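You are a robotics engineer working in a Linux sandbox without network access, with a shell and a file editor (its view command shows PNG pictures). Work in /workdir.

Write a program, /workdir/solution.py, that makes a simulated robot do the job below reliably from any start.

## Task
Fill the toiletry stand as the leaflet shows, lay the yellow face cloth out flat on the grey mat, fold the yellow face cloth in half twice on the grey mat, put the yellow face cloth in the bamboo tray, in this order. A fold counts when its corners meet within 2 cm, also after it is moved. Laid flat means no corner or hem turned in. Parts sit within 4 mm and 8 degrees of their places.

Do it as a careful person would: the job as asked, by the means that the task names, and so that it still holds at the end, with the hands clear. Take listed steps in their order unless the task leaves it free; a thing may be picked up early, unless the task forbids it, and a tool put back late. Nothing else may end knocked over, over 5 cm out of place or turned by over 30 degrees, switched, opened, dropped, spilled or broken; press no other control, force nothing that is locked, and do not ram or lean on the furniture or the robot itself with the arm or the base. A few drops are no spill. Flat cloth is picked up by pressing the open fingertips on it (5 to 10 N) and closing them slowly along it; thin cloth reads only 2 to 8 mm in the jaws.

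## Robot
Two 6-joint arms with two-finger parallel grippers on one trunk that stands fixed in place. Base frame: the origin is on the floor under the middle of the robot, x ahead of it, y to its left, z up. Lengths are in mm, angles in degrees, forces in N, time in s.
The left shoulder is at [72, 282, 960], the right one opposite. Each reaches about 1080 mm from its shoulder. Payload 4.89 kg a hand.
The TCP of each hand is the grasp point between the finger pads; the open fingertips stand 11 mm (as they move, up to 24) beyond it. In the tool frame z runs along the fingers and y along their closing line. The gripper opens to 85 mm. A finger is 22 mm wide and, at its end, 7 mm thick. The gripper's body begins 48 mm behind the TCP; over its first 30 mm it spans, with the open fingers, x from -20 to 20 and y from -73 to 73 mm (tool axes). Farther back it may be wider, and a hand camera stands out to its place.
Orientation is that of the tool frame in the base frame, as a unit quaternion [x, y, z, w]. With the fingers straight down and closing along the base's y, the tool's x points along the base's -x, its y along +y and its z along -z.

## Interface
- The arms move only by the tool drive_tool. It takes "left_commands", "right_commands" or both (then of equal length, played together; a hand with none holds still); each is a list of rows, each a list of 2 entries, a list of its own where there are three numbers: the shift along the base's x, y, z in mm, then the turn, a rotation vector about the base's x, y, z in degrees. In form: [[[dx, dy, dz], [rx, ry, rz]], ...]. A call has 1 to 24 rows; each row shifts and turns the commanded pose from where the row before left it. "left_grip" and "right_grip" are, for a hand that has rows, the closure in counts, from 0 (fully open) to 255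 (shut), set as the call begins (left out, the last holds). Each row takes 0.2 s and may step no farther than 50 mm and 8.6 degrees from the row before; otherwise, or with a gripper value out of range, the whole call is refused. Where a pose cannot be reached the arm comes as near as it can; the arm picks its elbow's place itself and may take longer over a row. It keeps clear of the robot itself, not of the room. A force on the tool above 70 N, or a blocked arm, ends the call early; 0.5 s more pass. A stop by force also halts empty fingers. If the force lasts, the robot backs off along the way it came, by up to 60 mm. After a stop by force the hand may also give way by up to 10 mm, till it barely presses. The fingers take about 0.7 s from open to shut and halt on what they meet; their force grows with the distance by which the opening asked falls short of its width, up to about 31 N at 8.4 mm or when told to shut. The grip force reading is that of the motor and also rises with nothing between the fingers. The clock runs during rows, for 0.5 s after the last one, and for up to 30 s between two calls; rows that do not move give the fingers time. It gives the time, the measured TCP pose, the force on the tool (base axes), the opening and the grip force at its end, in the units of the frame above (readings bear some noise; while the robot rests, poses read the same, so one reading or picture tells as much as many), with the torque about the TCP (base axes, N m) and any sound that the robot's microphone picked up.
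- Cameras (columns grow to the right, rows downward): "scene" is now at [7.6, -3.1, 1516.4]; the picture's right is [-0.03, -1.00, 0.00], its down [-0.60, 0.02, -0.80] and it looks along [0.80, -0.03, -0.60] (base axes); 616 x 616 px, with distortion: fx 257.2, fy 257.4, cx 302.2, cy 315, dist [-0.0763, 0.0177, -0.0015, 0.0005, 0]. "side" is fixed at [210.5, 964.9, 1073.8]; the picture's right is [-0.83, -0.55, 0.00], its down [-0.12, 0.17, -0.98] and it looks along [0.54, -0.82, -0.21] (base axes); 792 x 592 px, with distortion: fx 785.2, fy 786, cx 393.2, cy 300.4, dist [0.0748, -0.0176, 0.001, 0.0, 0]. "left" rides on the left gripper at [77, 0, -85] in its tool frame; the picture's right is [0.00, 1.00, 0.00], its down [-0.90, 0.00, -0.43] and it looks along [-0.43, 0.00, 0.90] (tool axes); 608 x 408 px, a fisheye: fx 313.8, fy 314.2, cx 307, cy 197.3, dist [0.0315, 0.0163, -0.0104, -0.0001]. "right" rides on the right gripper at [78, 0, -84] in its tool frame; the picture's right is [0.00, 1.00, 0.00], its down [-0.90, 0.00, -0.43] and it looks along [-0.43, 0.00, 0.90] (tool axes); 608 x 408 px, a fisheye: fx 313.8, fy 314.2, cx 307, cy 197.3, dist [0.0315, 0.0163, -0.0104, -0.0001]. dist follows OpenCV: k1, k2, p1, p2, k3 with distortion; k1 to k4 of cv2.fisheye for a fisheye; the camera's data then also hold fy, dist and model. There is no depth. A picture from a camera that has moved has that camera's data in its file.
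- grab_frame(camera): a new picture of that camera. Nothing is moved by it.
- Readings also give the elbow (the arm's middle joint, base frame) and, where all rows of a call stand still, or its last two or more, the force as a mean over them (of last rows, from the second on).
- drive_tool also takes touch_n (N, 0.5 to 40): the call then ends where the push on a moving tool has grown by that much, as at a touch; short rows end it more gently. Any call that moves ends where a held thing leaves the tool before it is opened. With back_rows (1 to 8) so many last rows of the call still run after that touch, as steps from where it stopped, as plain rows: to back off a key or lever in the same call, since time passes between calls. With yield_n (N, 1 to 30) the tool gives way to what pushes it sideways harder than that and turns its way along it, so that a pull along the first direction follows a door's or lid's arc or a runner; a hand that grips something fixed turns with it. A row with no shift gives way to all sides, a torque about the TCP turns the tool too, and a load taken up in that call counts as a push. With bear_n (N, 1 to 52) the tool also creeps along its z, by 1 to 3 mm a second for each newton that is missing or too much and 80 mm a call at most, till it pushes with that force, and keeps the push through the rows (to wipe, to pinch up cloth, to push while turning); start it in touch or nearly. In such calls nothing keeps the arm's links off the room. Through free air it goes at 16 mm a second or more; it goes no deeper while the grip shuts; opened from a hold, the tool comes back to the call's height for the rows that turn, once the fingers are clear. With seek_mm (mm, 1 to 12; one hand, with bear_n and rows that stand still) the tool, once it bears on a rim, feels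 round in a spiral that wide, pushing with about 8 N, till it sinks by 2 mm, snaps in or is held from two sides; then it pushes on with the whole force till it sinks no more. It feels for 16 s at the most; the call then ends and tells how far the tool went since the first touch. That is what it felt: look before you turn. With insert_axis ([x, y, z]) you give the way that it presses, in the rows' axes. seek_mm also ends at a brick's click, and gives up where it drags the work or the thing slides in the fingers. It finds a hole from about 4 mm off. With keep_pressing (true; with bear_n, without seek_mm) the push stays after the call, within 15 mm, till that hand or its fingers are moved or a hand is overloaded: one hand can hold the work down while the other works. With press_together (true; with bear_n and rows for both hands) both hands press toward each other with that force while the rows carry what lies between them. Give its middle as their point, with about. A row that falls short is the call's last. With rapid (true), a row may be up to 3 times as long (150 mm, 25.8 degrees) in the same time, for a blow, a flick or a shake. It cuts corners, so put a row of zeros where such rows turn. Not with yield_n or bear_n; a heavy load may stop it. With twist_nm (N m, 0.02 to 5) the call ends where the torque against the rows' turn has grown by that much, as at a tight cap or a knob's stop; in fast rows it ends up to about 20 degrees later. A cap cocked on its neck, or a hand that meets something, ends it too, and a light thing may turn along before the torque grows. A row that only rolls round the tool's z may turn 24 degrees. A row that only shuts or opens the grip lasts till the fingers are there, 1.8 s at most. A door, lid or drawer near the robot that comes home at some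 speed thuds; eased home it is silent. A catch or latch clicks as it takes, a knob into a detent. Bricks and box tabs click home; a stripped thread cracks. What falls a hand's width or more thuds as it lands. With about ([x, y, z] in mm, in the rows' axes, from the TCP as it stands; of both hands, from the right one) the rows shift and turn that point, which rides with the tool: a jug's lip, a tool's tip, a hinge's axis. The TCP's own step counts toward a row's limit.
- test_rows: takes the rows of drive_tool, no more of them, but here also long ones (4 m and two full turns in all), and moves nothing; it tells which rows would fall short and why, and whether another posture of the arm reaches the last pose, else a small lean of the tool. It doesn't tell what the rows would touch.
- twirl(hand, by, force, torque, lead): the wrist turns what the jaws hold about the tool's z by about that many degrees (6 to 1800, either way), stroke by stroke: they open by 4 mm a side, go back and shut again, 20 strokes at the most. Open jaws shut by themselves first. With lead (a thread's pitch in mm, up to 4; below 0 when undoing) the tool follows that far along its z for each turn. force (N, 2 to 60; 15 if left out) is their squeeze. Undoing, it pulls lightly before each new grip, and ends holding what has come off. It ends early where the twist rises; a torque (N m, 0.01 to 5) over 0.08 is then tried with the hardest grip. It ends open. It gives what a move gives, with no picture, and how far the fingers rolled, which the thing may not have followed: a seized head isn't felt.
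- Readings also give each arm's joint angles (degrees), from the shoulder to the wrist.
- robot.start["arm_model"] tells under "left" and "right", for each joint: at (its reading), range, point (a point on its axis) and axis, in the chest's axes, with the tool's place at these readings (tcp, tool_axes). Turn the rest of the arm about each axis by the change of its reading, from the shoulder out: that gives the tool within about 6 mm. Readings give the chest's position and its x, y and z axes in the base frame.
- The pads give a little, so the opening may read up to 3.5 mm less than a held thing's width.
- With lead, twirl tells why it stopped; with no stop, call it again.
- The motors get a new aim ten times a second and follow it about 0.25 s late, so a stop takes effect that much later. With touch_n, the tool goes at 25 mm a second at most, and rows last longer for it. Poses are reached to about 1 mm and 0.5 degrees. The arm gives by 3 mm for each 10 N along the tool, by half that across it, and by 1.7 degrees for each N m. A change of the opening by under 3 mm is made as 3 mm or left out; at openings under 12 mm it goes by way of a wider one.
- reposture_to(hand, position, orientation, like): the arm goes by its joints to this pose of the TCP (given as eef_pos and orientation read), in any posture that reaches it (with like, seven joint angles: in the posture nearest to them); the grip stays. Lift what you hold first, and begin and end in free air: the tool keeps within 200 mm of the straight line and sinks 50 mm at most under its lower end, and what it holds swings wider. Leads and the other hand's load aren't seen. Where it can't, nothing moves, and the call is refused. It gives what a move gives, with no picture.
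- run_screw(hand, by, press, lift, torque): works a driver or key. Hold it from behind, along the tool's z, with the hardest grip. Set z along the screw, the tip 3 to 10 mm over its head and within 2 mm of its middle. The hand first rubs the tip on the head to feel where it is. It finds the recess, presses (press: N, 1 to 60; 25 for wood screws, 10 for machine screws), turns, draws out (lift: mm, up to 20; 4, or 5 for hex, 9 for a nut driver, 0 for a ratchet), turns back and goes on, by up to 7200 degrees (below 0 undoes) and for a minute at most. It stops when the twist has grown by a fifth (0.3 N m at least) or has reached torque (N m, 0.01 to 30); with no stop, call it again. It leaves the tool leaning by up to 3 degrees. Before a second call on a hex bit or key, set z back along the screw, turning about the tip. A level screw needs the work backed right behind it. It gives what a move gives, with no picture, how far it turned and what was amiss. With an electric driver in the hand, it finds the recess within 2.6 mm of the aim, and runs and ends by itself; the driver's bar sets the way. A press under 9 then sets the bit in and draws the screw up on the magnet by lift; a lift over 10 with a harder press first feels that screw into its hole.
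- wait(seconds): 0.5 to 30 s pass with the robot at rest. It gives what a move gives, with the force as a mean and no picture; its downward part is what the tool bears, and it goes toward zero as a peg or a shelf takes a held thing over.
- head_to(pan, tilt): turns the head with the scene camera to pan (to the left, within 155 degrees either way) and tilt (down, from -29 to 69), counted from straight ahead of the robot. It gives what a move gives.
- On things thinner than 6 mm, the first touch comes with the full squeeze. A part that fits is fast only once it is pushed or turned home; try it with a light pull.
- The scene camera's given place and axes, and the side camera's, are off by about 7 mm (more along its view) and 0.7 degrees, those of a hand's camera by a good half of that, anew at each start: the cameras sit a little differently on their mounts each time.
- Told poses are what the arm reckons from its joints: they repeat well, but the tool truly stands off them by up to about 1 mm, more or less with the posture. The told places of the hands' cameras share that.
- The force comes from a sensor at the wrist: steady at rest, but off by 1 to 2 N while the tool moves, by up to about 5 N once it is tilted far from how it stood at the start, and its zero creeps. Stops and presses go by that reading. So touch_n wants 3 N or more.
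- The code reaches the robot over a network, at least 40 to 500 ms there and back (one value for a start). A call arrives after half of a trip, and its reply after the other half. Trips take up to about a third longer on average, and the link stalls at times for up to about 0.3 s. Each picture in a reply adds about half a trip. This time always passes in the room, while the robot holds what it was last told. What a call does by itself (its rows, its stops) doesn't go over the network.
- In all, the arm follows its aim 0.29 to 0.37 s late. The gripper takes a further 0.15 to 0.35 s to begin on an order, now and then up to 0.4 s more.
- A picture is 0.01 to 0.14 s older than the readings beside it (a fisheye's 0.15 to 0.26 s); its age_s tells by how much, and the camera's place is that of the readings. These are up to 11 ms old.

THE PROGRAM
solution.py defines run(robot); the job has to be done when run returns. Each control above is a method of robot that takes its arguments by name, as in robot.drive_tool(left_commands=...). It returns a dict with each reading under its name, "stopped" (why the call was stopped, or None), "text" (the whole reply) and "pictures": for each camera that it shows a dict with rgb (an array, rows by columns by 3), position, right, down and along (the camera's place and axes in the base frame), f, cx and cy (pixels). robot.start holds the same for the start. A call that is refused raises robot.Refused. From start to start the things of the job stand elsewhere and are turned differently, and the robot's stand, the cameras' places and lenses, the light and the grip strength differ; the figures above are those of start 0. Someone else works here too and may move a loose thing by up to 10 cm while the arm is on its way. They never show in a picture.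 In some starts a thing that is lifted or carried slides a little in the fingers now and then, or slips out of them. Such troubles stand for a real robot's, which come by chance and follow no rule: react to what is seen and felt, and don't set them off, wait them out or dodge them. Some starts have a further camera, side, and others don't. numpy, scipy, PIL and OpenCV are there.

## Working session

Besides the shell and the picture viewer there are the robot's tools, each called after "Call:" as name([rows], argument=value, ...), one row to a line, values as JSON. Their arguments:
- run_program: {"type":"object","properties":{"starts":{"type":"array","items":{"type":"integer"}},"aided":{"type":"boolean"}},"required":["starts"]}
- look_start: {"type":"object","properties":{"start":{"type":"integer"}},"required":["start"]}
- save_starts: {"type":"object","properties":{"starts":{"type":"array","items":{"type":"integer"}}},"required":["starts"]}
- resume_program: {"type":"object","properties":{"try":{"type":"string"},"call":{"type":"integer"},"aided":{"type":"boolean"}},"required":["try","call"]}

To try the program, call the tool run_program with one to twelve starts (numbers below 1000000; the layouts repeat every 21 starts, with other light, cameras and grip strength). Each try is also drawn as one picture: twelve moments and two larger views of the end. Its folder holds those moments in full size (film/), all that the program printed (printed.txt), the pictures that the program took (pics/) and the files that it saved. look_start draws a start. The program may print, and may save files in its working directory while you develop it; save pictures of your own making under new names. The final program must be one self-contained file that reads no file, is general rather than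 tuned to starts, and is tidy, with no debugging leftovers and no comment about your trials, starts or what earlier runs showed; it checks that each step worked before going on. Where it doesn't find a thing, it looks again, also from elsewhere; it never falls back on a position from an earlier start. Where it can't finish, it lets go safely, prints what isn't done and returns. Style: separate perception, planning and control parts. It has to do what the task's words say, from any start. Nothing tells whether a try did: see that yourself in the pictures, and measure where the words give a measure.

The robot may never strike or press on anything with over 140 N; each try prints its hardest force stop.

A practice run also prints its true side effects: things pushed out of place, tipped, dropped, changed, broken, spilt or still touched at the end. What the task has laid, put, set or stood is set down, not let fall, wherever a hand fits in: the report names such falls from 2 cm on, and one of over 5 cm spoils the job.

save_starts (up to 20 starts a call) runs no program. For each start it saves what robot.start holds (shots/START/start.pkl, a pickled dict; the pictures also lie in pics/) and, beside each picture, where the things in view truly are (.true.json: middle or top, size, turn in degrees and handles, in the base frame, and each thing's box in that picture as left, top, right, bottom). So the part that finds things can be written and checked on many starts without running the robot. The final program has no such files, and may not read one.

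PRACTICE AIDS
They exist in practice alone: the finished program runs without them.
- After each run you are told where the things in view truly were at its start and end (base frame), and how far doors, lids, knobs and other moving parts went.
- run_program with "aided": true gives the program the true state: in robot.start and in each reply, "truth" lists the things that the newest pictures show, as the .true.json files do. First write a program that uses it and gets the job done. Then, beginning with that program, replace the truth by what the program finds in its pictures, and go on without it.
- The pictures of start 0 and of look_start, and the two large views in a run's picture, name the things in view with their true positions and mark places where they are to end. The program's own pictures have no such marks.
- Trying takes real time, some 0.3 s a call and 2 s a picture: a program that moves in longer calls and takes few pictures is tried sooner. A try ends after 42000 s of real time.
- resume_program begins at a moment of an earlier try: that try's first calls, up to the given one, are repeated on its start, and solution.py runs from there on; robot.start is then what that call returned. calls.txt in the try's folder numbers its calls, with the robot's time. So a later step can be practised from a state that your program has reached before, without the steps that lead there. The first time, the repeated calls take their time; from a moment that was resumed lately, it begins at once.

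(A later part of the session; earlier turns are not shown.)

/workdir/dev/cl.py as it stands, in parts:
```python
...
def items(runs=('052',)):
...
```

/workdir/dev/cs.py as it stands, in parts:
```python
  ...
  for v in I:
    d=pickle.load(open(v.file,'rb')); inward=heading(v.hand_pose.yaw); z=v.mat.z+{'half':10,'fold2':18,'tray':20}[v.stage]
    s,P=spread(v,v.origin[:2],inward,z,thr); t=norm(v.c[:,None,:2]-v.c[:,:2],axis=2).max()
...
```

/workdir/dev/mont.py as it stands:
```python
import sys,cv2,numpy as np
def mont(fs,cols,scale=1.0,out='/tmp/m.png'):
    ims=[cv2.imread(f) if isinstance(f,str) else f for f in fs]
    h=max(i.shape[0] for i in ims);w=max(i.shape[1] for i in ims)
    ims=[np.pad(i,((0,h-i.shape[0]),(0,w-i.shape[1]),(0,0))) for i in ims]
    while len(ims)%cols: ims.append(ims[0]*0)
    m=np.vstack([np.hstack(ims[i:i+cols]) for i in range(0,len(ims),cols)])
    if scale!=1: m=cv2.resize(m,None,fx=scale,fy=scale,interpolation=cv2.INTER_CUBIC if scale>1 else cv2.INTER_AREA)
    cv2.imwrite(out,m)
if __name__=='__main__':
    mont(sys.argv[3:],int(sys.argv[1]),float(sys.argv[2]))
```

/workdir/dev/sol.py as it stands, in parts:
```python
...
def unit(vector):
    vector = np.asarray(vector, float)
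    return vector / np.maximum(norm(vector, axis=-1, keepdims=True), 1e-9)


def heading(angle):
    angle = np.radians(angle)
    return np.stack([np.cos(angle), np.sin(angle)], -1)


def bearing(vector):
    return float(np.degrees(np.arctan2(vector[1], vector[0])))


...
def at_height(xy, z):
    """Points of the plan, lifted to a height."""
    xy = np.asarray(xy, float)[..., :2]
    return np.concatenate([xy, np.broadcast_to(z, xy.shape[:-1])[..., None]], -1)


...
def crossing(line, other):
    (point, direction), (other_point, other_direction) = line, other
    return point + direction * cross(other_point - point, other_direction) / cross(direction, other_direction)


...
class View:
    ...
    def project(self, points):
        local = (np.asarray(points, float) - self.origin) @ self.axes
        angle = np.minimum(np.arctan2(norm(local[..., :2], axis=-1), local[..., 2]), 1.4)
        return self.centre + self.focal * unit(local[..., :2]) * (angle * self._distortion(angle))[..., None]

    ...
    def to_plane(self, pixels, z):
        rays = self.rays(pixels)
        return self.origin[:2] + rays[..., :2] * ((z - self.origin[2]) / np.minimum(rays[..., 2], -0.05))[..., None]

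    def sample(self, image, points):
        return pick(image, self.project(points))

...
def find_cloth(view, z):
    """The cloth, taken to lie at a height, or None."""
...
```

```bash
cd /workdir/dev/src; cat 40_control* 50_job* 54_cloth* 60_run*
```

```text
# ======================================================================================================
# Control
# ======================================================================================================

STILL = [[0, 0, 0], [0, 0, 0]]
LONGEST_CALL, LONGEST_TURN = 24, 7.0


def grip_counts(opening):
    return int(np.clip(round(255 * (1 - opening / FULL_OPENING)), 0, 255))


def rows_along(hand, start, goal, count):
    """The drive rows that take a hand to the goal in so many steps, and the pose where they end."""
    poses = [start] + [within_reach(hand, start.toward(goal, i / count)) for i in range(1, count + 1)]
    return [[(b.pos - a.pos).tolist(), (b.rotation * a.rotation.inv()).as_rotvec(degrees=True).tolist()]
            for a, b in zip(poses, poses[1:])], poses[-1]


class Arms:
    """Moves both arms and takes pictures with their cameras."""

    def __init__(self, robot):
        self.robot, self.state = robot, robot.start
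        self.mount = {hand: np.zeros_like(MOUNT_SPREAD) for hand in HANDS}
        self.white, self.mat = {hand: np.ones(3) for hand in HANDS}, None

    def pose(self, hand):
        pos = self.state[hand + "_eef_pos"]
        return Pose.from_reading(pos, self.state[hand + "_orientation"], bearing(outward_from(hand, pos)))

    def opening(self, hand):
        return self.state[hand + "_grip_width"]

    def is_gripping(self, hand):
        return self.state[hand + "_gripper_force"] > 5 and self.opening(hand) > 1.5

    def force(self, hand):
        return np.array(self.state[hand + "_ft_force"])

    def look(self, hand):
        picture = self.robot.grab_frame(camera=hand)["pictures"][hand]
        return View(picture, self.pose(hand), self.opening(hand), self.mount[hand], self.white[hand], self.mat)

    def _drive(self, rows, openings, options):
        """Send the rows, in several calls if they are many. Gives why they were stopped, or None."""
        grips = {hand + "_grip": grip_counts(opening) for hand, opening in (openings or {}).items()}
        for first in range(0, len(next(iter(rows.values()))), LONGEST_CALL):
            commands = {hand + "_commands": rows[hand][first:first + LONGEST_CALL] for hand in rows}
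            self.state = self.robot.drive_tool(**commands, **grips, **options)
            grips = {}
            if self.state["stopped"]:
                break
        return self.state["stopped"]

    def move(self, ways, openings=None, step=45.0, settle=0, **options):
        """Take hands through their lists of poses, in time with each other.
        Gives why they did not get to the end, or None."""
        rows, last = {hand: [] for hand in ways}, {hand: self.pose(hand) for hand in ways}
        for goals in zip(*ways.values()):
            count = max(int(norm(goal.pos - last[hand].pos) / step) + 1 for hand, goal in zip(ways, goals))
            while True:
                legs = {hand: rows_along(hand, last[hand], goal, count) for hand, goal in zip(ways, goals)}
                turn = max(norm(row[1]) for leg, _ in legs.values() for row in leg)
                if turn <= LONGEST_TURN:
                    break
                count = int(count * turn / LONGEST_TURN) + 1
            for hand, (leg, end) in legs.items():
                rows[hand] += leg
                last[hand] = end
        stopped = self._drive({hand: rows[hand] + [STILL] * settle for hand in ways}, openings, options)
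        if not stopped and any(norm(self.pose(hand).pos - last[hand].pos) > 12 for hand in ways):
            return "fell short"
        return stopped

    def go(self, hand, *poses, opening=None, **options):
        return self.move({hand: poses}, None if opening is None else {hand: opening}, **options)

    def set_opening(self, hands, opening, rows=1, **options):
        return self._drive({hand: [STILL] * rows for hand in hands}, {hand: opening for hand in hands}, options)

    def bear(self, hands, force, rows=3, **options):
        return self._drive({hand: [STILL] * rows for hand in hands}, None, dict(options, bear_n=force))

    def travel(self, goals, height, opening=None):
        """Take hands to poses: straight up to a height, across, and straight down; then let them come to rest."""
        ways = {}
        for hand, goal in goals.items():
            start = self.pose(hand)
            level = height if norm(goal.pos[:2] - start.pos[:2]) > 15 or abs(goal.yaw - start.yaw) > 10 else 0
            ways[hand] = [pose.up(max(0, level - pose.pos[2])) for pose in (start, goal)] + [goal]
        return self.move(ways, None if opening is None else dict.fromkeys(goals, opening), settle=2)


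# ======================================================================================================
# The job
# ======================================================================================================

def parking_pose(hand):
    return Pose([500, 480 * SIDE[hand], USUAL_TABLE_HEIGHT + 360])


class Workplace:
    """The arms with their cameras calibrated, the mat from which all searches start, and the table's edge."""

    def __init__(self, arms):
        self.arms = arms
        self.mat = self._locate_mat()
        views = {hand: self._look_round_mat(hand) for hand in HANDS}
        self.mat, arms.mount = calibrate(views, self.mat)
        arms.white, arms.mat = {hand: table_colour(views[hand], self.mat) for hand in HANDS}, self.mat
        self.table_z = self.mat.z - MAT_THICKNESS
        for hand in HANDS:
            for view in views[hand]:
                view.white = arms.white[hand]
        self.edge = find_table_edge(views["left"] + views["right"], self.mat)

    def above_mat(self, x, y, height, yaw=0.0, lean=(0.0, 0.0)):
        return Pose(at_height(self.mat.centre + [x, y], self.mat.z + height), yaw, lean)

    def level_at(self, point):
        """The height of the mat or the table under a point."""
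        return self.mat.z if self.mat.outside_by(point) < 0 else self.table_z

    def region(self, x, y, size):
        """A piece of the table, counted from the mat's middle."""
        return Rect(self.mat.centre + [x, y], 0.0, np.array(size, float), self.table_z)

    def _locate_mat(self):
        height = USUAL_TABLE_HEIGHT + 390
        self.arms.travel({"right": parking_pose("right")}, height - 30)
        for x, y in ((660, 60), (660, 220), (660, -100), (560, 60), (760, 60)):
            self.arms.travel({"left": Pose([x, y, height], 0, (6, 0))}, height - 30, FULL_OPENING)
            mat = find_mat(self.arms.look("left"))
            if mat:
                return mat
        raise Trouble("the grey mat is not to be seen")

    def _look_round_mat(self, hand):
        side, views = SIDE[hand], []
        for x, y, height, yaw, lean in ((-110, 10, 375, 0, 6), (-100, 0, 190, 0, 0), (-20, -50, 250, 90, 0),
                                        (-60, 60, 220, -45, 25), (0, 100, 330, -90, 0), (30, 50, 220, -150, 0)):
            pose = self.above_mat(x, side * y, height, side * yaw, lean * heading(side * yaw))
            self.arms.go(hand, pose, opening=FULL_OPENING, settle=2)
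            views.append(self.arms.look(hand))
        self.arms.go(hand, self.above_mat(-180, 350 * side, 350), parking_pose(hand))
        return views


class ClothJob:
    """Spreads the cloth on the mat, folds it twice and lays it in the tray."""

    MOST_STEPS = 40
    PRESS = 7.0
    EMPTY, FOUR_LAYERS = 1.5, 7.0    # the least that the jaws read with one layer and with four

    def __init__(self, place, bodies, stand):
        self.place, self.arms, self.mat = place, place.arms, place.mat
        self.bodies, self.stand, self.tray = bodies, stand, None
        self.safe_height = place.table_z + 170
        self.shunned, self.stretchings = [], 0    # places not to pinch again at once; stretchings in a row

    @property
    def around(self):
        return Surroundings(self.mat, self.place.edge, self.bodies, [self.stand] + walls_of(self.tray))

    def run(self):
        """Look at the cloth and do the step that is due, till it lies folded in the tray."""
        self.locate_tray()
        folds = 0
        for _ in range(self.MOST_STEPS):
            cloth = self.locate_cloth(layers=2 ** folds)
            if folds == 2 and judge_folded(cloth, 2, 2):
                if self.take_to_tray(cloth):
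                    return
                folds = 0
            elif folds and judge_folded(cloth, 2, 1):
                folds = 1 + self.fold(cloth, plan_second_fold(cloth, self.around), 30)
            elif judge_flat(cloth, self.mat):
                self.shunned, self.stretchings = [], 0
                folds = int(self.fold(cloth, plan_first_fold(cloth, self.around), 25))
            else:
                folds = 0
                self.spread(cloth)
        raise Trouble("the cloth does not stay flat or folded")

    # Looking

    def aside(self, hand):
        return self.place.above_mat(-200, 430 * SIDE[hand], 300)

    def stand_aside(self, hands):
        for hand in hands:
            if norm(self.arms.pose(hand).pos - self.aside(hand).pos) > 20:
                self.arms.travel({hand: self.aside(hand)}, self.safe_height)

    def view_from(self, hand, pose):
        """A picture from a pose, with the other hand out of the way."""
        self.arms.travel({hand: pose, OTHER[hand]: self.aside(OTHER[hand])}, self.safe_height, FULL_OPENING)
        return self.arms.look(hand)

    def locate_tray(self):
        for lookout in ((-60, -330, 360), (-120, -300, 300), (-40, -420, 360), (0, -240, 360), (-120, -450, 300)):
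            view = self.view_from("right", self.place.above_mat(*lookout))
            self.tray = find_tray(view, self.place.region(0, -350, (700, 700)))
            if self.tray:
                return
        raise Trouble("the tray is not to be seen")

    def over_mat(self):
        return self.place.above_mat(-110, 10, 375, 0, (6, 0))

    def locate_cloth(self, layers):
        """The cloth: on the mat, or else wherever it lies."""
        z = self.mat.z + CLOTH_THICKNESS * (layers - 0.4)
        cloth = find_cloth(self.view_from("left", self.over_mat()), z)
        if cloth and cloth.is_whole and self.mat.outside_by(cloth.centre) < 0:
            return cloth
        for lookout in ((40, -330, 330), (-170, -330, 360), (40, -100, 360), (-40, -520, 360), (-170, 100, 360)):
            cloth = cloth or find_cloth(self.view_from("right", self.place.above_mat(*lookout)), z)
        if cloth is None:
            raise Trouble("the cloth is not to be seen")
        for _ in range(3):
            hand = "left" if cloth.centre[1] > 0 else "right"
            cloth = find_cloth(self.view_from(hand, Pose(at_height(cloth.centre - [70, 0], z + 330))), z) or cloth
            if cloth.is_whole:
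                break
        return cloth

    # Handling

    def holding(self, hands):
        return [hand for hand in hands if self.EMPTY < self.arms.opening(hand) < 30]

    def pinch(self, pinch, cloth):
        """Press the open fingertips on the cloth and close them along it. Says whether all hold cloth."""
        hands = list(pinch.poses)
        self.stand_aside([hand for hand in HANDS if hand not in hands + self.holding(HANDS)])
        stopped = self.arms.travel({hand: pose.up(45) for hand, pose in pinch.poses.items()}, self.safe_height, pinch.opening)
        if stopped or not judge_unmoved(self.arms.look(hands[0]), cloth):
            return False
        if self.arms.move({hand: [pose] for hand, pose in pinch.poses.items()}, step=5, touch_n=self.PRESS) == "fell short":
            return False
        for _ in range(4):
            self.arms.bear(hands, self.PRESS)
            if all(self.arms.force(hand)[2] > 0.6 * self.PRESS for hand in hands):
                break
        for opening in pinch.gathering:
            self.arms.move({hand: [self.arms.pose(hand).moved(pinch.advance)] for hand in hands},
                           dict.fromkeys(hands, opening), settle=1, bear_n=self.PRESS)
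        self.arms.set_opening(hands, 0)
        self.arms.move({hand: [self.arms.pose(hand).up(14)] for hand in hands}, step=7, settle=1)
        return self.holding(hands) == hands

    def lead(self, ways, step=22):
        """Move hands that hold the cloth. Says whether they got there and still hold it."""
        return not self.arms.move(ways, step=step, settle=1) and self.holding(ways) == list(ways)

    def release(self, hands, opening=40):
        """Open the fingers and draw them out of the cloth, backward along their length and up."""
        self.arms.set_opening(hands, opening)
        ways = {}
        for hand in hands:
            pose = self.arms.pose(hand)
            back = at_height(-pose.axes[:2, 2], 0)
            ways[hand] = [pose.moved(30 * back).up(25), pose.moved(60 * back).up(120)]
        self.arms.move(ways, step=20)

    def give_up_hold(self):
        """Let go of the cloth; if it hangs from a hand or is held beside the mat, first lay it on the mat."""
        hands = self.holding(HANDS)
        places = [tips_of(self.arms.pose(hand)) for hand in hands]
        if any(place[2] > self.mat.z + 70 or self.mat.outside_by(place) > 0 for place in places):
            hand = hands[-1]
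            self.release([OTHER[hand]])
            self.stand_aside([OTHER[hand]])
            pose = self.arms.pose(hand)
            way = [self.place.above_mat(x, SIDE[hand] * y, height, pose.yaw) for x, y, height in ((50, -40, 400), (-100, 100, 55))]
            self.arms.go(hand, pose.at(at_height(pose.pos, self.mat.z + 400)), *way, step=25)
            self.release([hand])
        else:
            self.release(HANDS)

    # The steps

    def spread(self, cloth):
        """Lift the cloth and lay it on the mat flatter than it was: by two corners if they show, else by a tip."""
        pinch = plan_corner_pair(cloth, self.around, self.shunned) if self.stretchings < 3 else None
        tip, tip_pinch = plan_first_tip(cloth, self.around, self.shunned) or (None, None)
        self.stretchings = self.stretchings + 1 if pinch else 0
        if pinch:
            done = self.pinch(pinch, cloth) and self.stretch(away=True)
        elif tip:
            pinch = tip_pinch
            done = self.pinch(pinch, cloth) and self.unfurl(tip)
        else:
            pinch = plan_middle_pinch(cloth, self.around)
            if pinch is None:
                raise Trouble("the cloth lies where the hands cannot pinch it")
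            done = self.pinch(pinch, cloth) and self.lead({hand: [pose.up(100)] for hand, pose in pinch.poses.items()})
        if done:
            self.shunned = [tips_of(self.arms.pose(hand))[:2] for hand in self.holding(HANDS)]
        else:
            self.shunned = self.shunned[-4:] + [tips_of(pose)[:2] for pose in pinch.poses.values()]
        self.give_up_hold()

    def stretch(self, away):
        """Let the cloth hang between both hands and lay it on the mat."""
        def poses():
            return {hand: self.arms.pose(hand) for hand in HANDS}

        if not self.lead(plan_stretching(poses(), self.mat, away)[0], 30):
            return False
        slack = CLOTH_SIDE - 2 * FROM_SIDE + 6 - norm(tips_of(poses()["left"]) - tips_of(poses()["right"]))
        if slack > 0:
            apart = {hand: [pose.moved([0, SIDE[hand] * slack / 2, 0])] for hand, pose in poses().items()}
            self.arms.move(apart, step=1.5, touch_n=3)
        return self.lead(plan_stretching(poses(), self.mat, away)[1], 25)

    def unfurl(self, tip):
        """Draw the cloth out across the mat by one tip; then take it by a second one too, and stretch it."""
        hanging, laying = plan_unfurling(self.arms.pose("right"), tip, self.mat)
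        if not (self.lead({"right": hanging}, 35) and self.lead({"right": laying}, 25)):
            return False
        self.arms.travel({"left": self.over_mat()}, self.safe_height, FULL_OPENING)
        cloth = find_cloth(self.arms.look("left"), self.mat.z + 3)
        pinch = cloth and plan_second_tip(cloth, self.arms.pose("right").pos[:2], self.around)
        return pinch is None or self.pinch(pinch, cloth) and self.stretch(away=False)

    def fold(self, cloth, plan, opening):
        """Carry a fold out and open the fingers so far. Says whether they took the cloth all the way."""
        if plan is None:
            self.spread(cloth)
            return False
        pinch, ways = plan
        if not (self.pinch(pinch, cloth) and self.lead(ways, 20)):
            self.give_up_hold()
            return False
        self.release(list(ways), opening)
        return True

    def push(self, way):
        """Set the open fingertips down behind the folded cloth and push it over the mat."""
        self.stand_aside(["left"])
        self.arms.travel({"right": way[0].up(42)}, self.safe_height, FULL_OPENING)
        if not self.arms.go("right", way[0].up(1), step=4, touch_n=4):
            self.arms.go("right", *way, step=7, settle=1)
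        pose = self.arms.pose("right")
        pose = pose.moved(at_height(12 * heading(pose.yaw), 3))
        self.arms.go("right", pose, pose.up(60), step=20)

    def grip_at_edge(self, grip):
        """Take the overhanging corner from above and below. Says whether the jaws hold all four layers."""
        before = grip.moved(at_height(-70 * unit(grip.lean), 0))
        self.arms.travel({"right": before}, self.safe_height, 78)
        if not self.arms.go("right", grip, step=5, touch_n=6, settle=1):
            self.arms.set_opening(["right"], 0)
            if self.FOUR_LAYERS < self.arms.opening("right") < 30:
                return True
            self.arms.set_opening(["right"], 78)
        self.arms.go("right", before, step=10)
        return False

    def pick_folded(self, cloth):
        """Push the corner where all layers end over the table's edge, and take it there. Gives the grip, or None."""
        quarter = cloth.corners_from(-self.mat.axes.sum(0))
        for _ in range(5):
            way = plan_push(quarter, self.around)
            if plan_edge_grip(quarter, self.around) is None:
                self.push(way)
            self.locate_tray()
            view = self.view_from("right", Pose(way[-1].pos + at_height(-70 * heading(way[-1].yaw), 217)))
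            cloth = find_cloth(view, self.mat.z + 10)
            if not (cloth and judge_folded(cloth, 2, 2)):
                return None
            quarter = cloth.corners_from(-heading(way[-1].yaw + 45))
            grip = plan_edge_grip(quarter, self.around)
            if grip and self.grip_at_edge(grip):
                return grip
        return None

    def take_to_tray(self, cloth):
        """Lay the folded cloth in the tray. Says whether it lies in there, still folded."""
        grip = self.pick_folded(cloth)
        if grip is None:
            return False
        lifting, laying = plan_carry(grip, self.tray, self.mat)
        if not (self.lead(lifting, 20) and self.lead(laying, 16)):
            self.give_up_hold()
            return False
        self.arms.set_opening(["right"], 36)
        pose = self.arms.pose("right")
        back = pose.moved(-50 * pose.axes[:, 2])
        self.arms.go("right", back, back.up(80), step=12)
        self.locate_tray()
        view = self.view_from("right", Pose(at_height(self.tray.centre - [50, 0], self.tray.z + 185)))
        cloth = find_cloth(view, self.tray.z - 5)
        return bool(cloth and judge_folded(cloth, 2, 2) and self.tray.outside_by(cloth.outline).max() < 0)


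def withdraw(arms):
    """Set down whatever a hand still holds, then take both hands up and back, clear of everything."""
    for hand in HANDS:
        pose = arms.pose(hand)
        if arms.is_gripping(hand):
            arms.go(hand, pose.at(at_height(pose.pos, USUAL_TABLE_HEIGHT + 20)), step=5, touch_n=4)
            arms.set_opening([hand], min(FULL_OPENING, arms.opening(hand) + 25))
            arms.go(hand, arms.pose(hand).up(120), step=25)
    arms.travel({hand: parking_pose(hand) for hand in HANDS}, USUAL_TABLE_HEIGHT + 200, FULL_OPENING)


def run(robot):
    arms = Arms(robot)
    to_do = ["fill the toiletry stand", "lay the cloth flat, fold it twice and put it in the tray"]
    try:
        place = Workplace(arms)
        stand_job = StandJob(place)
        stand_job.run()
        to_do.pop(0)
        ClothJob(place, stand_job.others(None), stand_job.stand).run()
        print("Done: the stand is filled, and the folded cloth lies in the tray.")
    except (Trouble, robot.Refused) as reason:
        print(f"Stopped: {reason}. Not done: {'; '.join(to_do)}.")
    try:
        withdraw(arms)
    except robot.Refused as reason:
        print(f"The hands are not withdrawn: {reason}")
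```

```bash
cd /workdir/dev; cat tail_loop.py cl.py spy.py; cat queue.txt
```

```text
import os
START=int(os.getcwd().split('start')[1]); COUNT=[0]
def close(self,hand,corner,inward,z): 
    self.arms.travel({hand:plan_close_look(corner,inward,z),OTHER[hand]:self.aside(OTHER[hand])},self.safe_height,FULL_OPENING); self.arms.look(hand)
_release=ClothJob.release
def fold(self, cloth, plan, opening):
    if plan is None:
        self.spread(cloth); return False
    pinch, ways = plan
    if not (self.pinch(pinch, cloth) and self.lead(ways, 20)):
        self.give_up_hold(); return False
    hands=list(ways)
    if len(hands)==2: COUNT[0]+=1
    v=(COUNT[0]+START)%2; print('VAR',v)
    if v==0: self.release(hands, opening)
    else:
        self.arms.set_opening(hands, opening)
        self.arms.move({h:[self.arms.pose(h).moved(-10*self.arms.pose(h).axes[:,2])] for h in hands},step=10)
        self.release(hands, 46)
    return True
ClothJob.fold=fold
def run(robot):
    place = Workplace(Arms(robot))
    job = StandJob(place); job.search([])
    self = ClothJob(place, [], job.stand); self.locate_tray(); folds=0; m=self.mat
    while self.arms.state['t']<1500:
        cloth = self.locate_cloth(layers=2 ** folds)
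        if folds == 2 and judge_folded(cloth, 2, 2):
            q=cloth.corners_from(-m.axes.sum(0)); close(self,'right',q[0],unit(q[2]-q[0]),m.z)
            if self.take_to_tray(cloth):
                c=find_cloth(self.arms.look('right'),self.tray.z-5); q=c.corners_from(-self.tray.axes.sum(0)); close(self,'right',q[0],unit(q[2]-q[0]),m.z)
                print('INTRAY',self.tray.to_local(spy.CUR.truth['yellow face cloth']['centre']).round())
                if self.arms.state['t']>1250: break
            folds = 0
        elif folds and judge_folded(cloth, 2, 1):
            q=cloth.corners; close(self,'left',q[1],unit(q[0]-q[1]),m.z); close(self,'right',q[2],unit(q[3]-q[2]),m.z)
            folds = 1 + self.fold(cloth, plan_second_fold(cloth, self.around), 30)
        elif judge_flat(cloth, self.mat):
            self.shunned, self.stretchings = [], 0
            folds = int(self.fold(cloth, plan_first_fold(cloth, self.around), 25))
        else:
            folds = 0
            self.spread(cloth)
    print('Done')
"""close-ups, by stage"""
import sys,glob,numpy as np,cv2,pickle
import sol as S,spy
from mont import mont
def items(runs=('052',)):
    out=[]
    for r in runs:
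      for f in sorted(glob.glob(f'/workdir/runs/{r}_*/v*_close.pkl')):
        v=spy.load(f,S); c=np.array(v.known['yellow face cloth']['own_corners'])
        m=v.mat
        stage='half' if np.ptp(c[:,:2],axis=0).max()>150 else 'fold2' if m.outside_by(c.mean(0))<0 else 'tray'
        if stage=='half': c=c[np.argsort(np.linalg.norm(c[:,:2]-v.origin[:2],axis=1))[:2]]
        v.c=c[np.argsort(c[:,2])]; v.stage=stage; out.append(v)
    return out
def tile(v,half=45,pitch=.3,marks=True,gain=True):
    z=v.c[:,2].mean(); P=S.Plan(v,v.origin[:2],half,z,pitch)
    im=np.dstack([P.of(v.picture['rgb'][...,i]) for i in (2,1,0)])
    if gain:
        g=im[...,1:].mean(-1); y=P.of(v.yellowness)>.4; hi=np.percentile(g[y],90) if y.any() else 255
        im=np.where(y[...,None],np.clip((g/hi-.55)/.5,0,1)[...,None]*np.array([160,255,255]),im*.6)
    im=im.clip(0,255).astype(np.uint8).copy()
    if marks:
        for p,col in zip(v.c,((255,0,0),(0,160,0),(255,0,255),(0,0,255))):
            q=(v.to_plane(v.project(p),z)-P.corner)/pitch; cv2.circle(im,tuple(int(x) for x in q),3,col,-1)
    im=np.ascontiguousarray(im[::-1]); cv2.putText(im,v.file[23:-10],(3,14),0,.45,(0,0,255),1); return im
if __name__=='__main__':
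    I=[v for v in items() if v.stage==sys.argv[1] and (len(sys.argv)<5 or v.hand==sys.argv[4])][int(sys.argv[2]):int(sys.argv[3])]
    mont([tile(v) for v in I],6,1.0)
"""Development only: logs calls, saves views with the truth."""
import sys,pickle,time,functools,traceback,os
import numpy as np
np.set_printoptions(precision=1,suppress=True,linewidth=200)
CUR=None
def where(skip=('_drive','drive_tool','grab_frame','move','go','look','set_opening','bear','traced','align','call','travel','view_from','move_held')):
    f=sys._getframe(2)
    while f and (f.f_code.co_name in skip or f.f_code.co_name.startswith('<')): f=f.f_back
    return f.f_code.co_name if f else '?'
class Spy:
    def __init__(s,robot,G):
        s.r=robot; s.G=G; s.start=robot.start; s.Refused=robot.Refused; s.n=0; s.state=robot.start; s.truth={}; s.note(robot.start); s.arms=None
    def note(s,o):
        for t in o.get('truth') or []:
            if 'centre' in t or t['name']=='grey mat':
                old=s.truth.get(t['name']); s.truth[t['name']]=t
                if old and 'centre' in t and 'cloth' not in t['name'] and (np.linalg.norm(np.array(old['centre'])-t['centre'])>2.5 or abs(old.get('tilt',0)-t.get('tilt',0))>2):
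                    print('      T',t['name'],t['centre'],'tilt',t.get('tilt'))
                if 'cloth' in t['name'] and (not old or np.abs(np.array(old['own_corners'])-t['own_corners']).max()>1.5):
                    print('      C',np.array(t['own_corners']).astype(int).tolist(),t['lies_open'],int(t['top_z']))
    def call(s,name,kw):
        t=time.time(); o=getattr(s.r,name)(**kw); s.n+=1; s.state=o
        txt=f"[{s.n}] {where()} t={o['t']:.0f}"
        for h in ('left','right'):
            if h+'_commands' in kw or kw.get('hand')==h:
                P=s.G['Pose'].from_reading(o[h+'_eef_pos'],o[h+'_orientation'],0)
                txt+=f" {h[0].upper()}{P.pos} y{P.yaw:.0f} l{P.lean.round().astype(int)} F{np.array(o[h+'_ft_force']).round().astype(int)} w{o[h+'_grip_width']} g{o[h+'_gripper_force']:.0f}"
        txt+=''.join(f' {k}={v}' for k,v in kw.items() if 'commands' not in k and 'grip' not in k)
        if o.get('stopped'): txt+=' STOP '+o['stopped'].replace('stopped in ','').replace('the force on the tool changed by as much as was asked','touch').split(';')[0][:90]
        if o.get('sound'): txt+=' SOUND '+str(o['sound'])[:60]
        if 'seek_mm' in kw or os.environ.get('FULL'): txt+=' TEXT '+o['text'][:300].replace('\n',' | ')
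        print(txt); s.note(o); return o
    def drive_tool(s,**kw): return s.call('drive_tool',kw)
    def wait(s,**kw): return s.call('wait',kw)
    def reposture_to(s,**kw): return s.call('reposture_to',kw)
    def test_rows(s,**kw): s.n+=1; return s.r.test_rows(**kw)
    def grab_frame(s,camera):
        o=s.r.grab_frame(camera=camera); s.n+=1; w=where(); s.note(o)
        if camera in('left','right'):
            d=dict(picture=o['pictures'][camera],hand=camera,pos=s.state[camera+'_eef_pos'],quat=s.state[camera+'_orientation'],opening=s.state[camera+'_grip_width'],truth=o.get('truth'),known=dict(s.truth))
            if s.arms: d.update(mount=s.arms.mount[camera],white=s.arms.white[camera],mat=s.arms.mat and (s.arms.mat.centre,s.arms.mat.yaw,s.arms.mat.size,s.arms.mat.z))
            pickle.dump(d,open(f'v{s.n:03d}_{w}.pkl','wb'))
        print(f'[{s.n}] look {camera} {w}')
        return o
def short(v):
    if isinstance(v,np.ndarray): return str(v) if v.size<13 else f'<{v.shape}>'
    if isinstance(v,(float,np.floating)): return f'{v:.2f}'
    if isinstance(v,(list,tuple)): return '('+', '.join(short(x) for x in v[:8])+')'
    if isinstance(v,dict): return '{'+', '.join(f'{short(k)}:{short(x)}' for k,x in v.items())+'}'
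    n=type(v).__name__
    if n=='Pose': return f'Pose({v.pos} y{v.yaw:.0f} l{v.lean.round()})'
    if n=='Part': return v.name
    if n=='Tip': return f'Tip({v.pos} a{v.angle:.0f} f{v.flaw:.1f})'
    if n=='Cloth': return f'Cloth({v.size} b{v.bluntness:.1f} w{v.waviness:.1f} whole={v.is_whole} {v.corners.round().astype(int).tolist()})' if v.bluntness<30 else f'Cloth(at {v.centre} whole={v.is_whole})'
    if hasattr(v,'__dataclass_fields__'): return n+'('+', '.join(short(getattr(v,k)) for k in v.__dataclass_fields__)+')'
    return str(v)
def wrap(run,G):
    def wrapped(robot):
        global CUR
        out=sys.stdout; sys.stdout=open('log.txt','w',buffering=1)
        CUR=s=Spy(robot,G)
        init=G['Arms'].__init__
        def init2(a,*x,**k): init(a,*x,**k); s.arms=a
        G['Arms'].__init__=init2
        def trace(f,name):
            @functools.wraps(f)
            def traced(*a,**k):
                t=time.process_time(); r=f(*a,**k); dt=time.process_time()-t
                print(f'   > {name} {short(r)[:330]}'+(f' ({dt:.1f}s)' if dt>.5 else '')); return r
            return traced
        for name,f in list(G.items()):
            if callable(f) and name.startswith(('find_','plan_','calibrate','fit_stand','judge_')) and name not in('find_part','plan_tip_pinch','plan_transfer','plan_first_tip'): G[name]=trace(f,name)
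        try: run(s)
        except BaseException: traceback.print_exc(file=sys.stdout); print('CRASH',file=out)
        print('END'); sys.stdout=out
    return wrapped
def load(f,S):
    d=pickle.load(open(f,'rb'))
    v=S.View(d['picture'],S.Pose.from_reading(d['pos'],d['quat'],0),d['opening'],np.r_[d.get('mount',np.zeros(6)),0,0][:8],d.get('white',np.ones(3)),S.Rect(*d['mat']) if d.get('mat') else S.Rect(np.array(d['known']['grey mat']['top'][:2]),0.,np.array([348.,358.]),743.) if 'grey mat' in d['known'] else None)
    v.truth={t['name']:t for t in d['truth'] or [] if 'centre' in t or t['name']=='grey mat'}; v.known=d['known']; v.hand=d['hand']; v.file=f
    return v
def variant():
    import fcntl
    with open('/workdir/dev/queue.txt','r+') as f:
        fcntl.flock(f,fcntl.LOCK_EX); L=f.read().splitlines(); f.seek(0); f.truncate(); f.write('\n'.join(L[1:]))
    v=eval('dict('+L[0]+')'); print('VARIANT',v); return v
def resumed(G,robot,run):
    """a ClothJob with the calibration of an earlier run"""
    import glob
    D=[pickle.load(open(f,'rb')) for f in sorted(glob.glob(f'/workdir/runs/{run}/v*.pkl'))[13:20]]
    arms=G['Arms'](robot)
    for d in D: arms.mount[d['hand']]=d['mount']; arms.white[d['hand']]=d['white']
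    K=D[-1]['known']; Rect=G['Rect']; p=G['Workplace'].__new__(G['Workplace']); p.arms=arms; p.table_z=740.
    p.mat=Rect(np.array(K['grey mat']['top'][:2]),0.,np.array([348.,358.]),743.)
    arms.mat=p.mat; p.edge=G['Edge'](p.mat.centre-[205,0],np.array([1.,0]))
    t=K['toiletry stand']; st=Rect(np.array(t['centre'][:2]),t['yaw']+90,G['STAND_SIZE'],762.)
    j=G['ClothJob'](p,[G['seated'](q,st) for q in G['LEAFLET_ORDER']],st)
    t=K['bamboo tray']; j.tray=Rect(np.array(t['centre'][:2]),t['yaw']+90,G['TRAY_SIZE'],766.)
    return j
```

```bash
cd /workdir/dev; python3 - <<'E'
s=open('cs.py').read()
s=s.replace("inward=heading(v.hand_pose.yaw);","inward=heading(v.hand_pose.yaw+({'left':-45,'right':45}[v.hand] if v.stage=='half' else 0));")
open('cs.py','w').write(s)
E
time python3 cs.py 052 0.02 6
```

```text
halfleft 41 err med 2.8 mad 2.9 top err med 4.4 6/9 7/12 7/16 8/10 8/8 9/10 9/6 9/10 9/11 10/22 10/42 10/8 11/4 11/15 11/20 11/19 11/10 12/9 12/21 12/18 13/17 13/11 14/17 15/14 15/15 15/22 15/7 16/20 18/22 18/21 18/22 19/21 19/22 20/23 21/23 22/25 23/24 24/28 28/30 31/31 44/5
halfright 41 err med -2.5 mad 5.3 top err med 3.6 1/6 3/5 4/9 5/6 5/7 5/6 6/10 6/3 6/4 6/3 6/8 7/7 8/8 8/9 8/4 8/32 8/4 9/5 9/8 9/7 9/5 9/5 9/29 10/7 10/4 10/19 10/3 10/4 11/18 11/5 11/2 11/24 12/7 12/20 13/6 13/6 13/8 14/5 14/8 14/15 17/18
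fold2 40 err med 0.0 mad 2.2 top err med 2.3 8/6 8/5 9/9 10/13 10/12 11/7 11/8 11/13 11/14 12/16 12/9 12/12 13/12 13/13 13/14 13/31 13/12 14/15 14/16 14/29 14/7 14/10 14/12 14/14 15/14 15/11 15/16 15/17 16/16 16/18 16/16 17/17 17/18 17/17 17/18 18/17 18/16 21/21 22/22 37/19
tray 33 err med 1.0 mad 2.0 top err med 2.5 11/10 12/13 13/13 13/13 13/16 14/16 14/12 15/15 15/18 15/12 15/14 15/16 16/18 16/18 16/17 16/16 17/12 18/21 18/21 19/22 19/19 19/20 20/18 20/20 20/23 21/21 21/11 21/23 21/23 21/24 21/25 23/25 42/18
real	0m24.066s
user	0m21.712s
sys	0m2.430s
```

View /tmp/m.png

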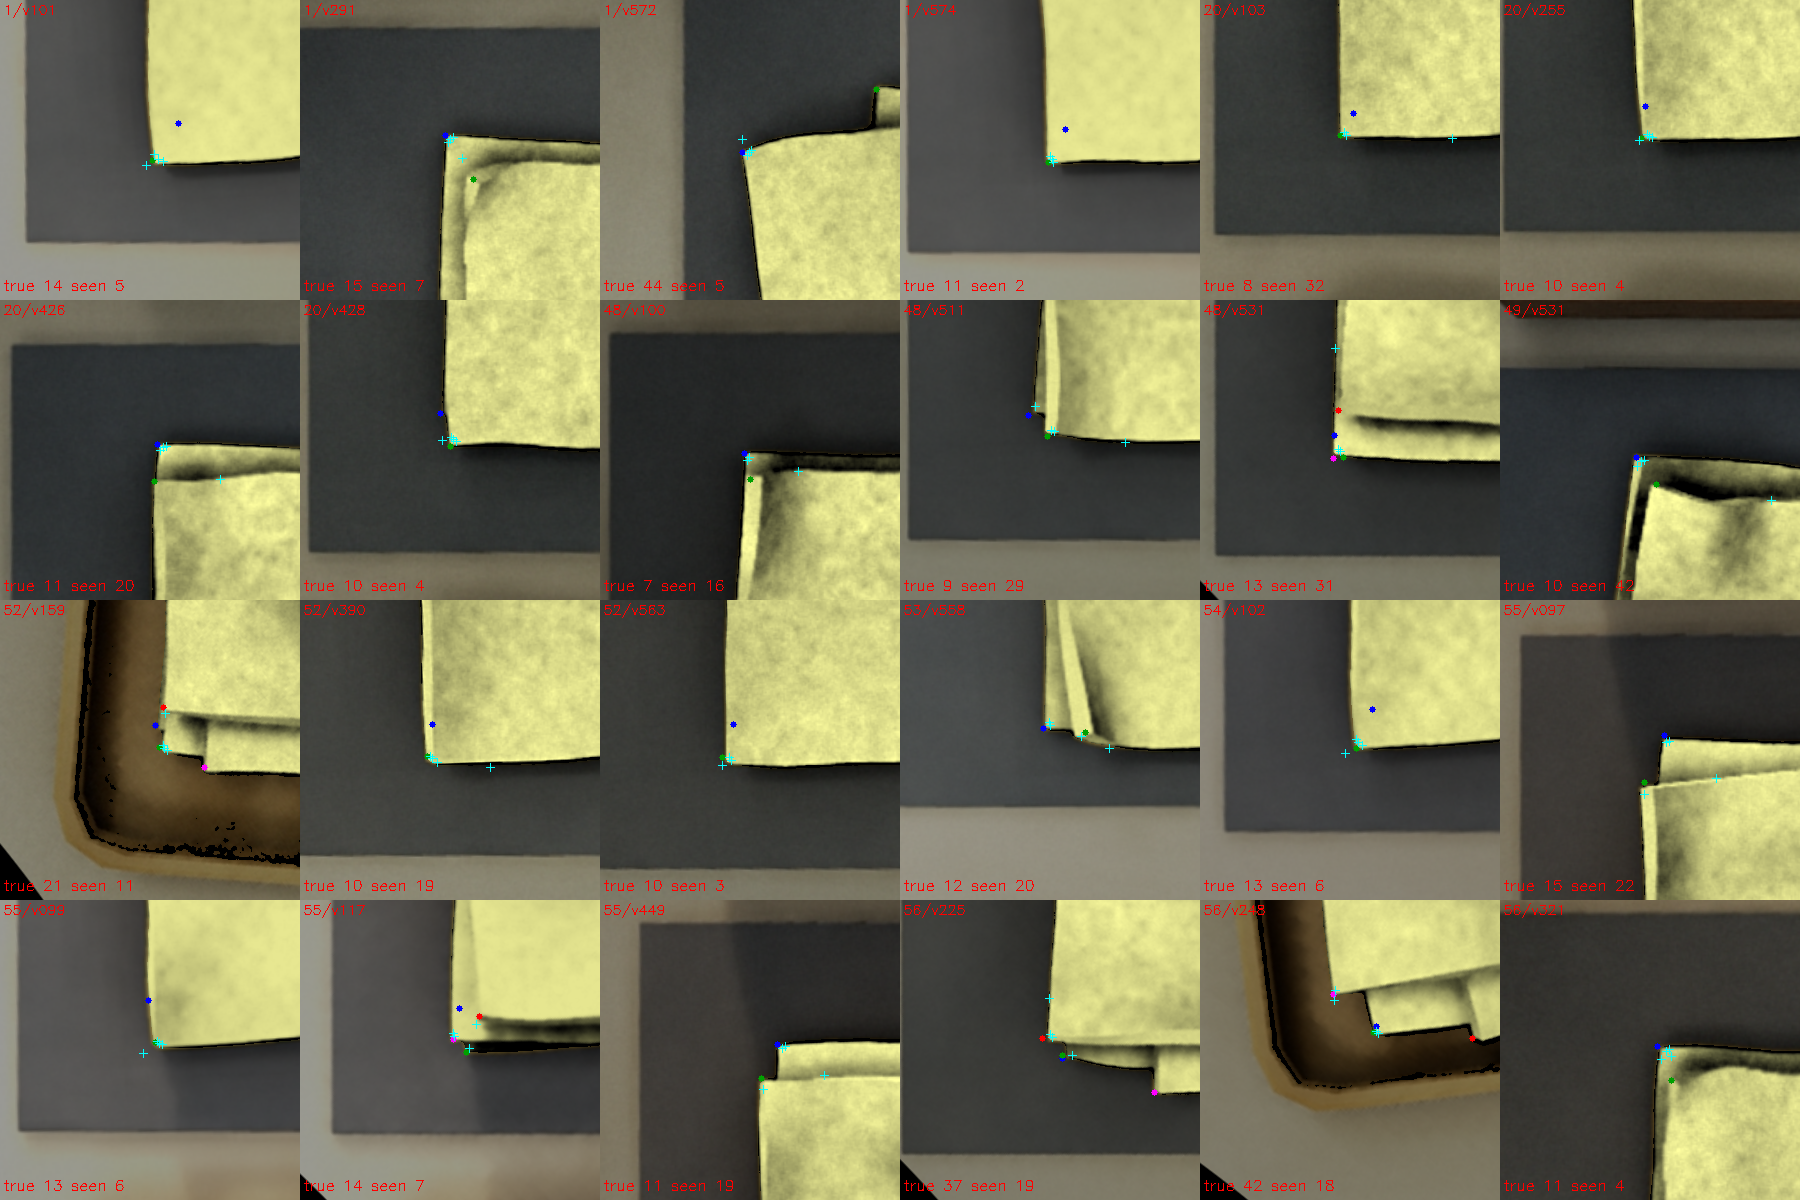

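```bash
cd /workdir/dev; cat > cs2.py <<'E'
import sys,numpy as np,cv2,pickle,os,itertools
import sol as S,cl
from sol import *
from scipy.ndimage import maximum_filter1d
def steps_of(view,corner,along,inward,z,run,pct,w):
    depth,slopes=np.arange(-15,40,.5),np.arange(-.24,.25,.04)
    across=depth[:,None,None]+slopes[:,None]*(run-run.mean())
    pts=corner+across[...,None]*inward+run[:,None]*along
    tone=np.log(view.sample(view.lightness,at_height(pts,z))+6)
    steps=np.percentile(tone[w:]-tone[:-w],pct,axis=2)
    return (depth[w:]+depth[:-w])/2,slopes,steps
def top_edge(view,corner,along,inward,z,thr,run,pct,w):
    depth,slopes,steps=steps_of(view,corner,along,inward,z,run,pct,w)
    best=steps.max(1)
    peaks=np.flatnonzero((best>thr)&(best==maximum_filter1d(best,7)))
    i=peaks[-1] if len(peaks) else best.argmax()
    return corner+depth[i]*inward+run.mean()*along,unit(along+slopes[steps[i].argmax()]*inward)
def prep(runs):
    I=cl.items(runs)
    for v in I:
        v.inward=heading(v.hand_pose.yaw+({'left':-45,'right':45}[v.hand] if v.stage=='half' else 0)); v.zz=v.mat.z+{'half':10,'fold2':18,'tray':20}[v.stage]
        v.cloth=find_cloth(v,v.zz); v.top=v.to_plane(v.project(v.c[-1]),v.zz)
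        for k in ('colour','yellowness','clear'): v.__dict__.pop(k,None)
    return I
if __name__=='__main__':
    I=prep(['052'])
    for run,pct,w,thr in itertools.product([(20,45),(15,55),(12,40),(20,60)],[15,30],[3,4],[.015,.02,.03]):
        E={}
        for v in I:
            sides=heading(bearing(v.inward)+np.array([-45,45]))
            top=crossing(*(top_edge(v,v.origin[:2],a,b,v.zz,thr,np.arange(*run,1.),pct,w) for a,b in (sides,sides[::-1])))
            E.setdefault(v.stage,[]).append((top-v.top)@sides.T)
        print(run,pct,w,thr,' | '.join('%s in %d out %d sd %.1f'%(k,(np.array(e)>6).sum(),(np.array(e)<-6).sum(),1.48*np.median(np.abs(e))) for k,e in E.items()))
E
time python3 cs2.py
```

```text
(20, 45) 15 3 0.015 half in 13 out 6 sd 3.1 | fold2 in 1 out 0 sd 1.8 | tray in 1 out 2 sd 1.5
(20, 45) 15 3 0.02 half in 8 out 6 sd 3.0 | fold2 in 0 out 0 sd 1.8 | tray in 1 out 2 sd 1.5
(20, 45) 15 3 0.03 half in 2 out 6 sd 2.9 | fold2 in 0 out 0 sd 1.9 | tray in 1 out 3 sd 1.6
(20, 45) 15 4 0.015 half in 19 out 6 sd 3.0 | fold2 in 3 out 0 sd 2.0 | tray in 1 out 2 sd 1.8
(20, 45) 15 4 0.02 half in 11 out 7 sd 2.8 | fold2 in 1 out 0 sd 2.0 | tray in 1 out 2 sd 1.8
(20, 45) 15 4 0.03 half in 7 out 7 sd 2.8 | fold2 in 0 out 0 sd 2.1 | tray in 1 out 3 sd 1.9
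(20, 45) 30 3 0.015 half in 30 out 4 sd 3.2 | fold2 in 3 out 0 sd 1.8 | tray in 3 out 1 sd 1.5
(20, 45) 30 3 0.02 half in 15 out 5 sd 3.1 | fold2 in 0 out 0 sd 1.6 | tray in 1 out 1 sd 1.5
(20, 45) 30 3 0.03 half in 7 out 6 sd 2.9 | fold2 in 0 out 0 sd 1.6 | tray in 1 out 1 sd 1.5
(20, 45) 30 4 0.015 half in 51 out 4 sd 3.8 | fold2 in 13 out 0 sd 2.5 | tray in 4 out 1 sd 1.7
(20, 45) 30 4 0.02 half in 25 out 7 sd 3.2 | fold2 in 3 out 0 sd 2.2 | tray in 2 out 1 sd 1.6
(20, 45) 30 4 0.03 half in 12 out 8 sd 2.9 | fold2 in 0 out 0 sd 2.1 | tray in 1 out 1 sd 1.6
(15, 55) 15 3 0.015 half in 7 out 5 sd 2.9 | fold2 in 1 out 0 sd 1.8 | tray in 1 out 4 sd 1.8
(15, 55) 15 3 0.02 half in 3 out 5 sd 2.8 | fold2 in 0 out 0 sd 1.8 | tray in 1 out 4 sd 1.8
(15, 55) 15 3 0.03 half in 1 out 5 sd 2.8 | fold2 in 0 out 0 sd 1.8 | tray in 1 out 4 sd 1.8
(15, 55) 15 4 0.015 half in 9 out 7 sd 2.9 | fold2 in 1 out 1 sd 2.1 | tray in 1 out 1 sd 1.7
(15, 55) 15 4 0.02 half in 7 out 7 sd 2.8 | fold2 in 0 out 1 sd 2.1 | tray in 1 out 3 sd 1.7
(15, 55) 15 4 0.03 half in 2 out 7 sd 2.8 | fold2 in 0 out 1 sd 2.1 | tray in 1 out 3 sd 1.7
(15, 55) 30 3 0.015 half in 18 out 5 sd 3.4 | fold2 in 2 out 0 sd 1.7 | tray in 1 out 1 sd 1.6
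(15, 55) 30 3 0.02 half in 9 out 5 sd 3.2 | fold2 in 0 out 0 sd 1.8 | tray in 1 out 1 sd 1.6
(15, 55) 30 3 0.03 half in 2 out 6 sd 3.0 | fold2 in 0 out 0 sd 1.8 | tray in 1 out 1 sd 1.6
(15, 55) 30 4 0.015 half in 28 out 4 sd 3.3 | fold2 in 3 out 1 sd 2.1 | tray in 1 out 1 sd 1.7
(15, 55) 30 4 0.02 half in 16 out 6 sd 3.1 | fold2 in 2 out 1 sd 2.1 | tray in 1 out 1 sd 1.7
(15, 55) 30 4 0.03 half in 7 out 8 sd 2.9 | fold2 in 0 out 1 sd 2.0 | tray in 1 out 1 sd 1.7
(12, 40) 15 3 0.015 half in 16 out 3 sd 2.1 | fold2 in 0 out 4 sd 1.7 | tray in 1 out 10 sd 2.0
(12, 40) 15 3 0.02 half in 10 out 3 sd 2.1 | fold2 in 0 out 5 sd 1.8 | tray in 1 out 12 sd 2.0
(12, 40) 15 3 0.03 half in 3 out 3 sd 2.0 | fold2 in 0 out 5 sd 1.8 | tray in 1 out 13 sd 2.0
(12, 40) 15 4 0.015 half in 22 out 3 sd 2.4 | fold2 in 1 out 5 sd 1.8 | tray in 1 out 9 sd 2.1
(12, 40) 15 4 0.02 half in 14 out 4 sd 2.1 | fold2 in 0 out 5 sd 1.8 | tray in 1 out 9 sd 2.1
(12, 40) 15 4 0.03 half in 9 out 4 sd 2.0 | fold2 in 0 out 6 sd 1.8 | tray in 1 out 10 sd 2.1
(12, 40) 30 3 0.015 half in 29 out 3 sd 2.6 | fold2 in 2 out 0 sd 1.8 | tray in 3 out 3 sd 1.9
(12, 40) 30 3 0.02 half in 22 out 3 sd 2.4 | fold2 in 0 out 0 sd 1.8 | tray in 2 out 4 sd 1.9
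(12, 40) 30 3 0.03 half in 8 out 3 sd 2.1 | fold2 in 0 out 0 sd 1.8 | tray in 1 out 4 sd 1.9
(12, 40) 30 4 0.015 half in 40 out 2 sd 2.9 | fold2 in 5 out 1 sd 1.7 | tray in 6 out 1 sd 1.7
(12, 40) 30 4 0.02 half in 29 out 4 sd 2.4 | fold2 in 1 out 1 sd 1.7 | tray in 3 out 3 sd 1.7
(12, 40) 30 4 0.03 half in 14 out 5 sd 2.1 | fold2 in 0 out 1 sd 1.7 | tray in 1 out 3 sd 1.7
(20, 60) 15 3 0.015 half in 6 out 7 sd 3.2 | fold2 in 1 out 0 sd 2.2 | tray in 1 out 1 sd 1.6
(20, 60) 15 3 0.02 half in 3 out 7 sd 3.2 | fold2 in 0 out 0 sd 2.2 | tray in 1 out 1 sd 1.6
(20, 60) 15 3 0.03 half in 1 out 7 sd 3.1 | fold2 in 0 out 0 sd 2.2 | tray in 1 out 1 sd 1.6
(20, 60) 15 4 0.015 half in 7 out 7 sd 3.3 | fold2 in 2 out 1 sd 2.2 | tray in 1 out 1 sd 1.6
(20, 60) 15 4 0.02 half in 5 out 8 sd 3.3 | fold2 in 1 out 1 sd 2.1 | tray in 1 out 1 sd 1.6
(20, 60) 15 4 0.03 half in 2 out 8 sd 3.1 | fold2 in 0 out 1 sd 2.1 | tray in 1 out 1 sd 1.6
(20, 60) 30 3 0.015 half in 13 out 6 sd 3.7 | fold2 in 4 out 0 sd 2.1 | tray in 1 out 1 sd 1.5
(20, 60) 30 3 0.02 half in 8 out 6 sd 3.6 | fold2 in 3 out 0 sd 2.1 | tray in 1 out 1 sd 1.5
(20, 60) 30 3 0.03 half in 3 out 6 sd 3.4 | fold2 in 1 out 0 sd 2.1 | tray in 1 out 1 sd 1.5
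(20, 60) 30 4 0.015 half in 24 out 7 sd 3.5 | fold2 in 6 out 1 sd 2.3 | tray in 1 out 1 sd 1.6
(20, 60) 30 4 0.02 half in 11 out 7 sd 3.3 | fold2 in 2 out 1 sd 2.2 | tray in 1 out 1 sd 1.6
(20, 60) 30 4 0.03 half in 5 out 9 sd 3.2 | fold2 in 0 out 1 sd 2.1 | tray in 1 out 1 sd 1.6
real	2m13.824s
user	2m10.773s
sys	0m2.122s
```

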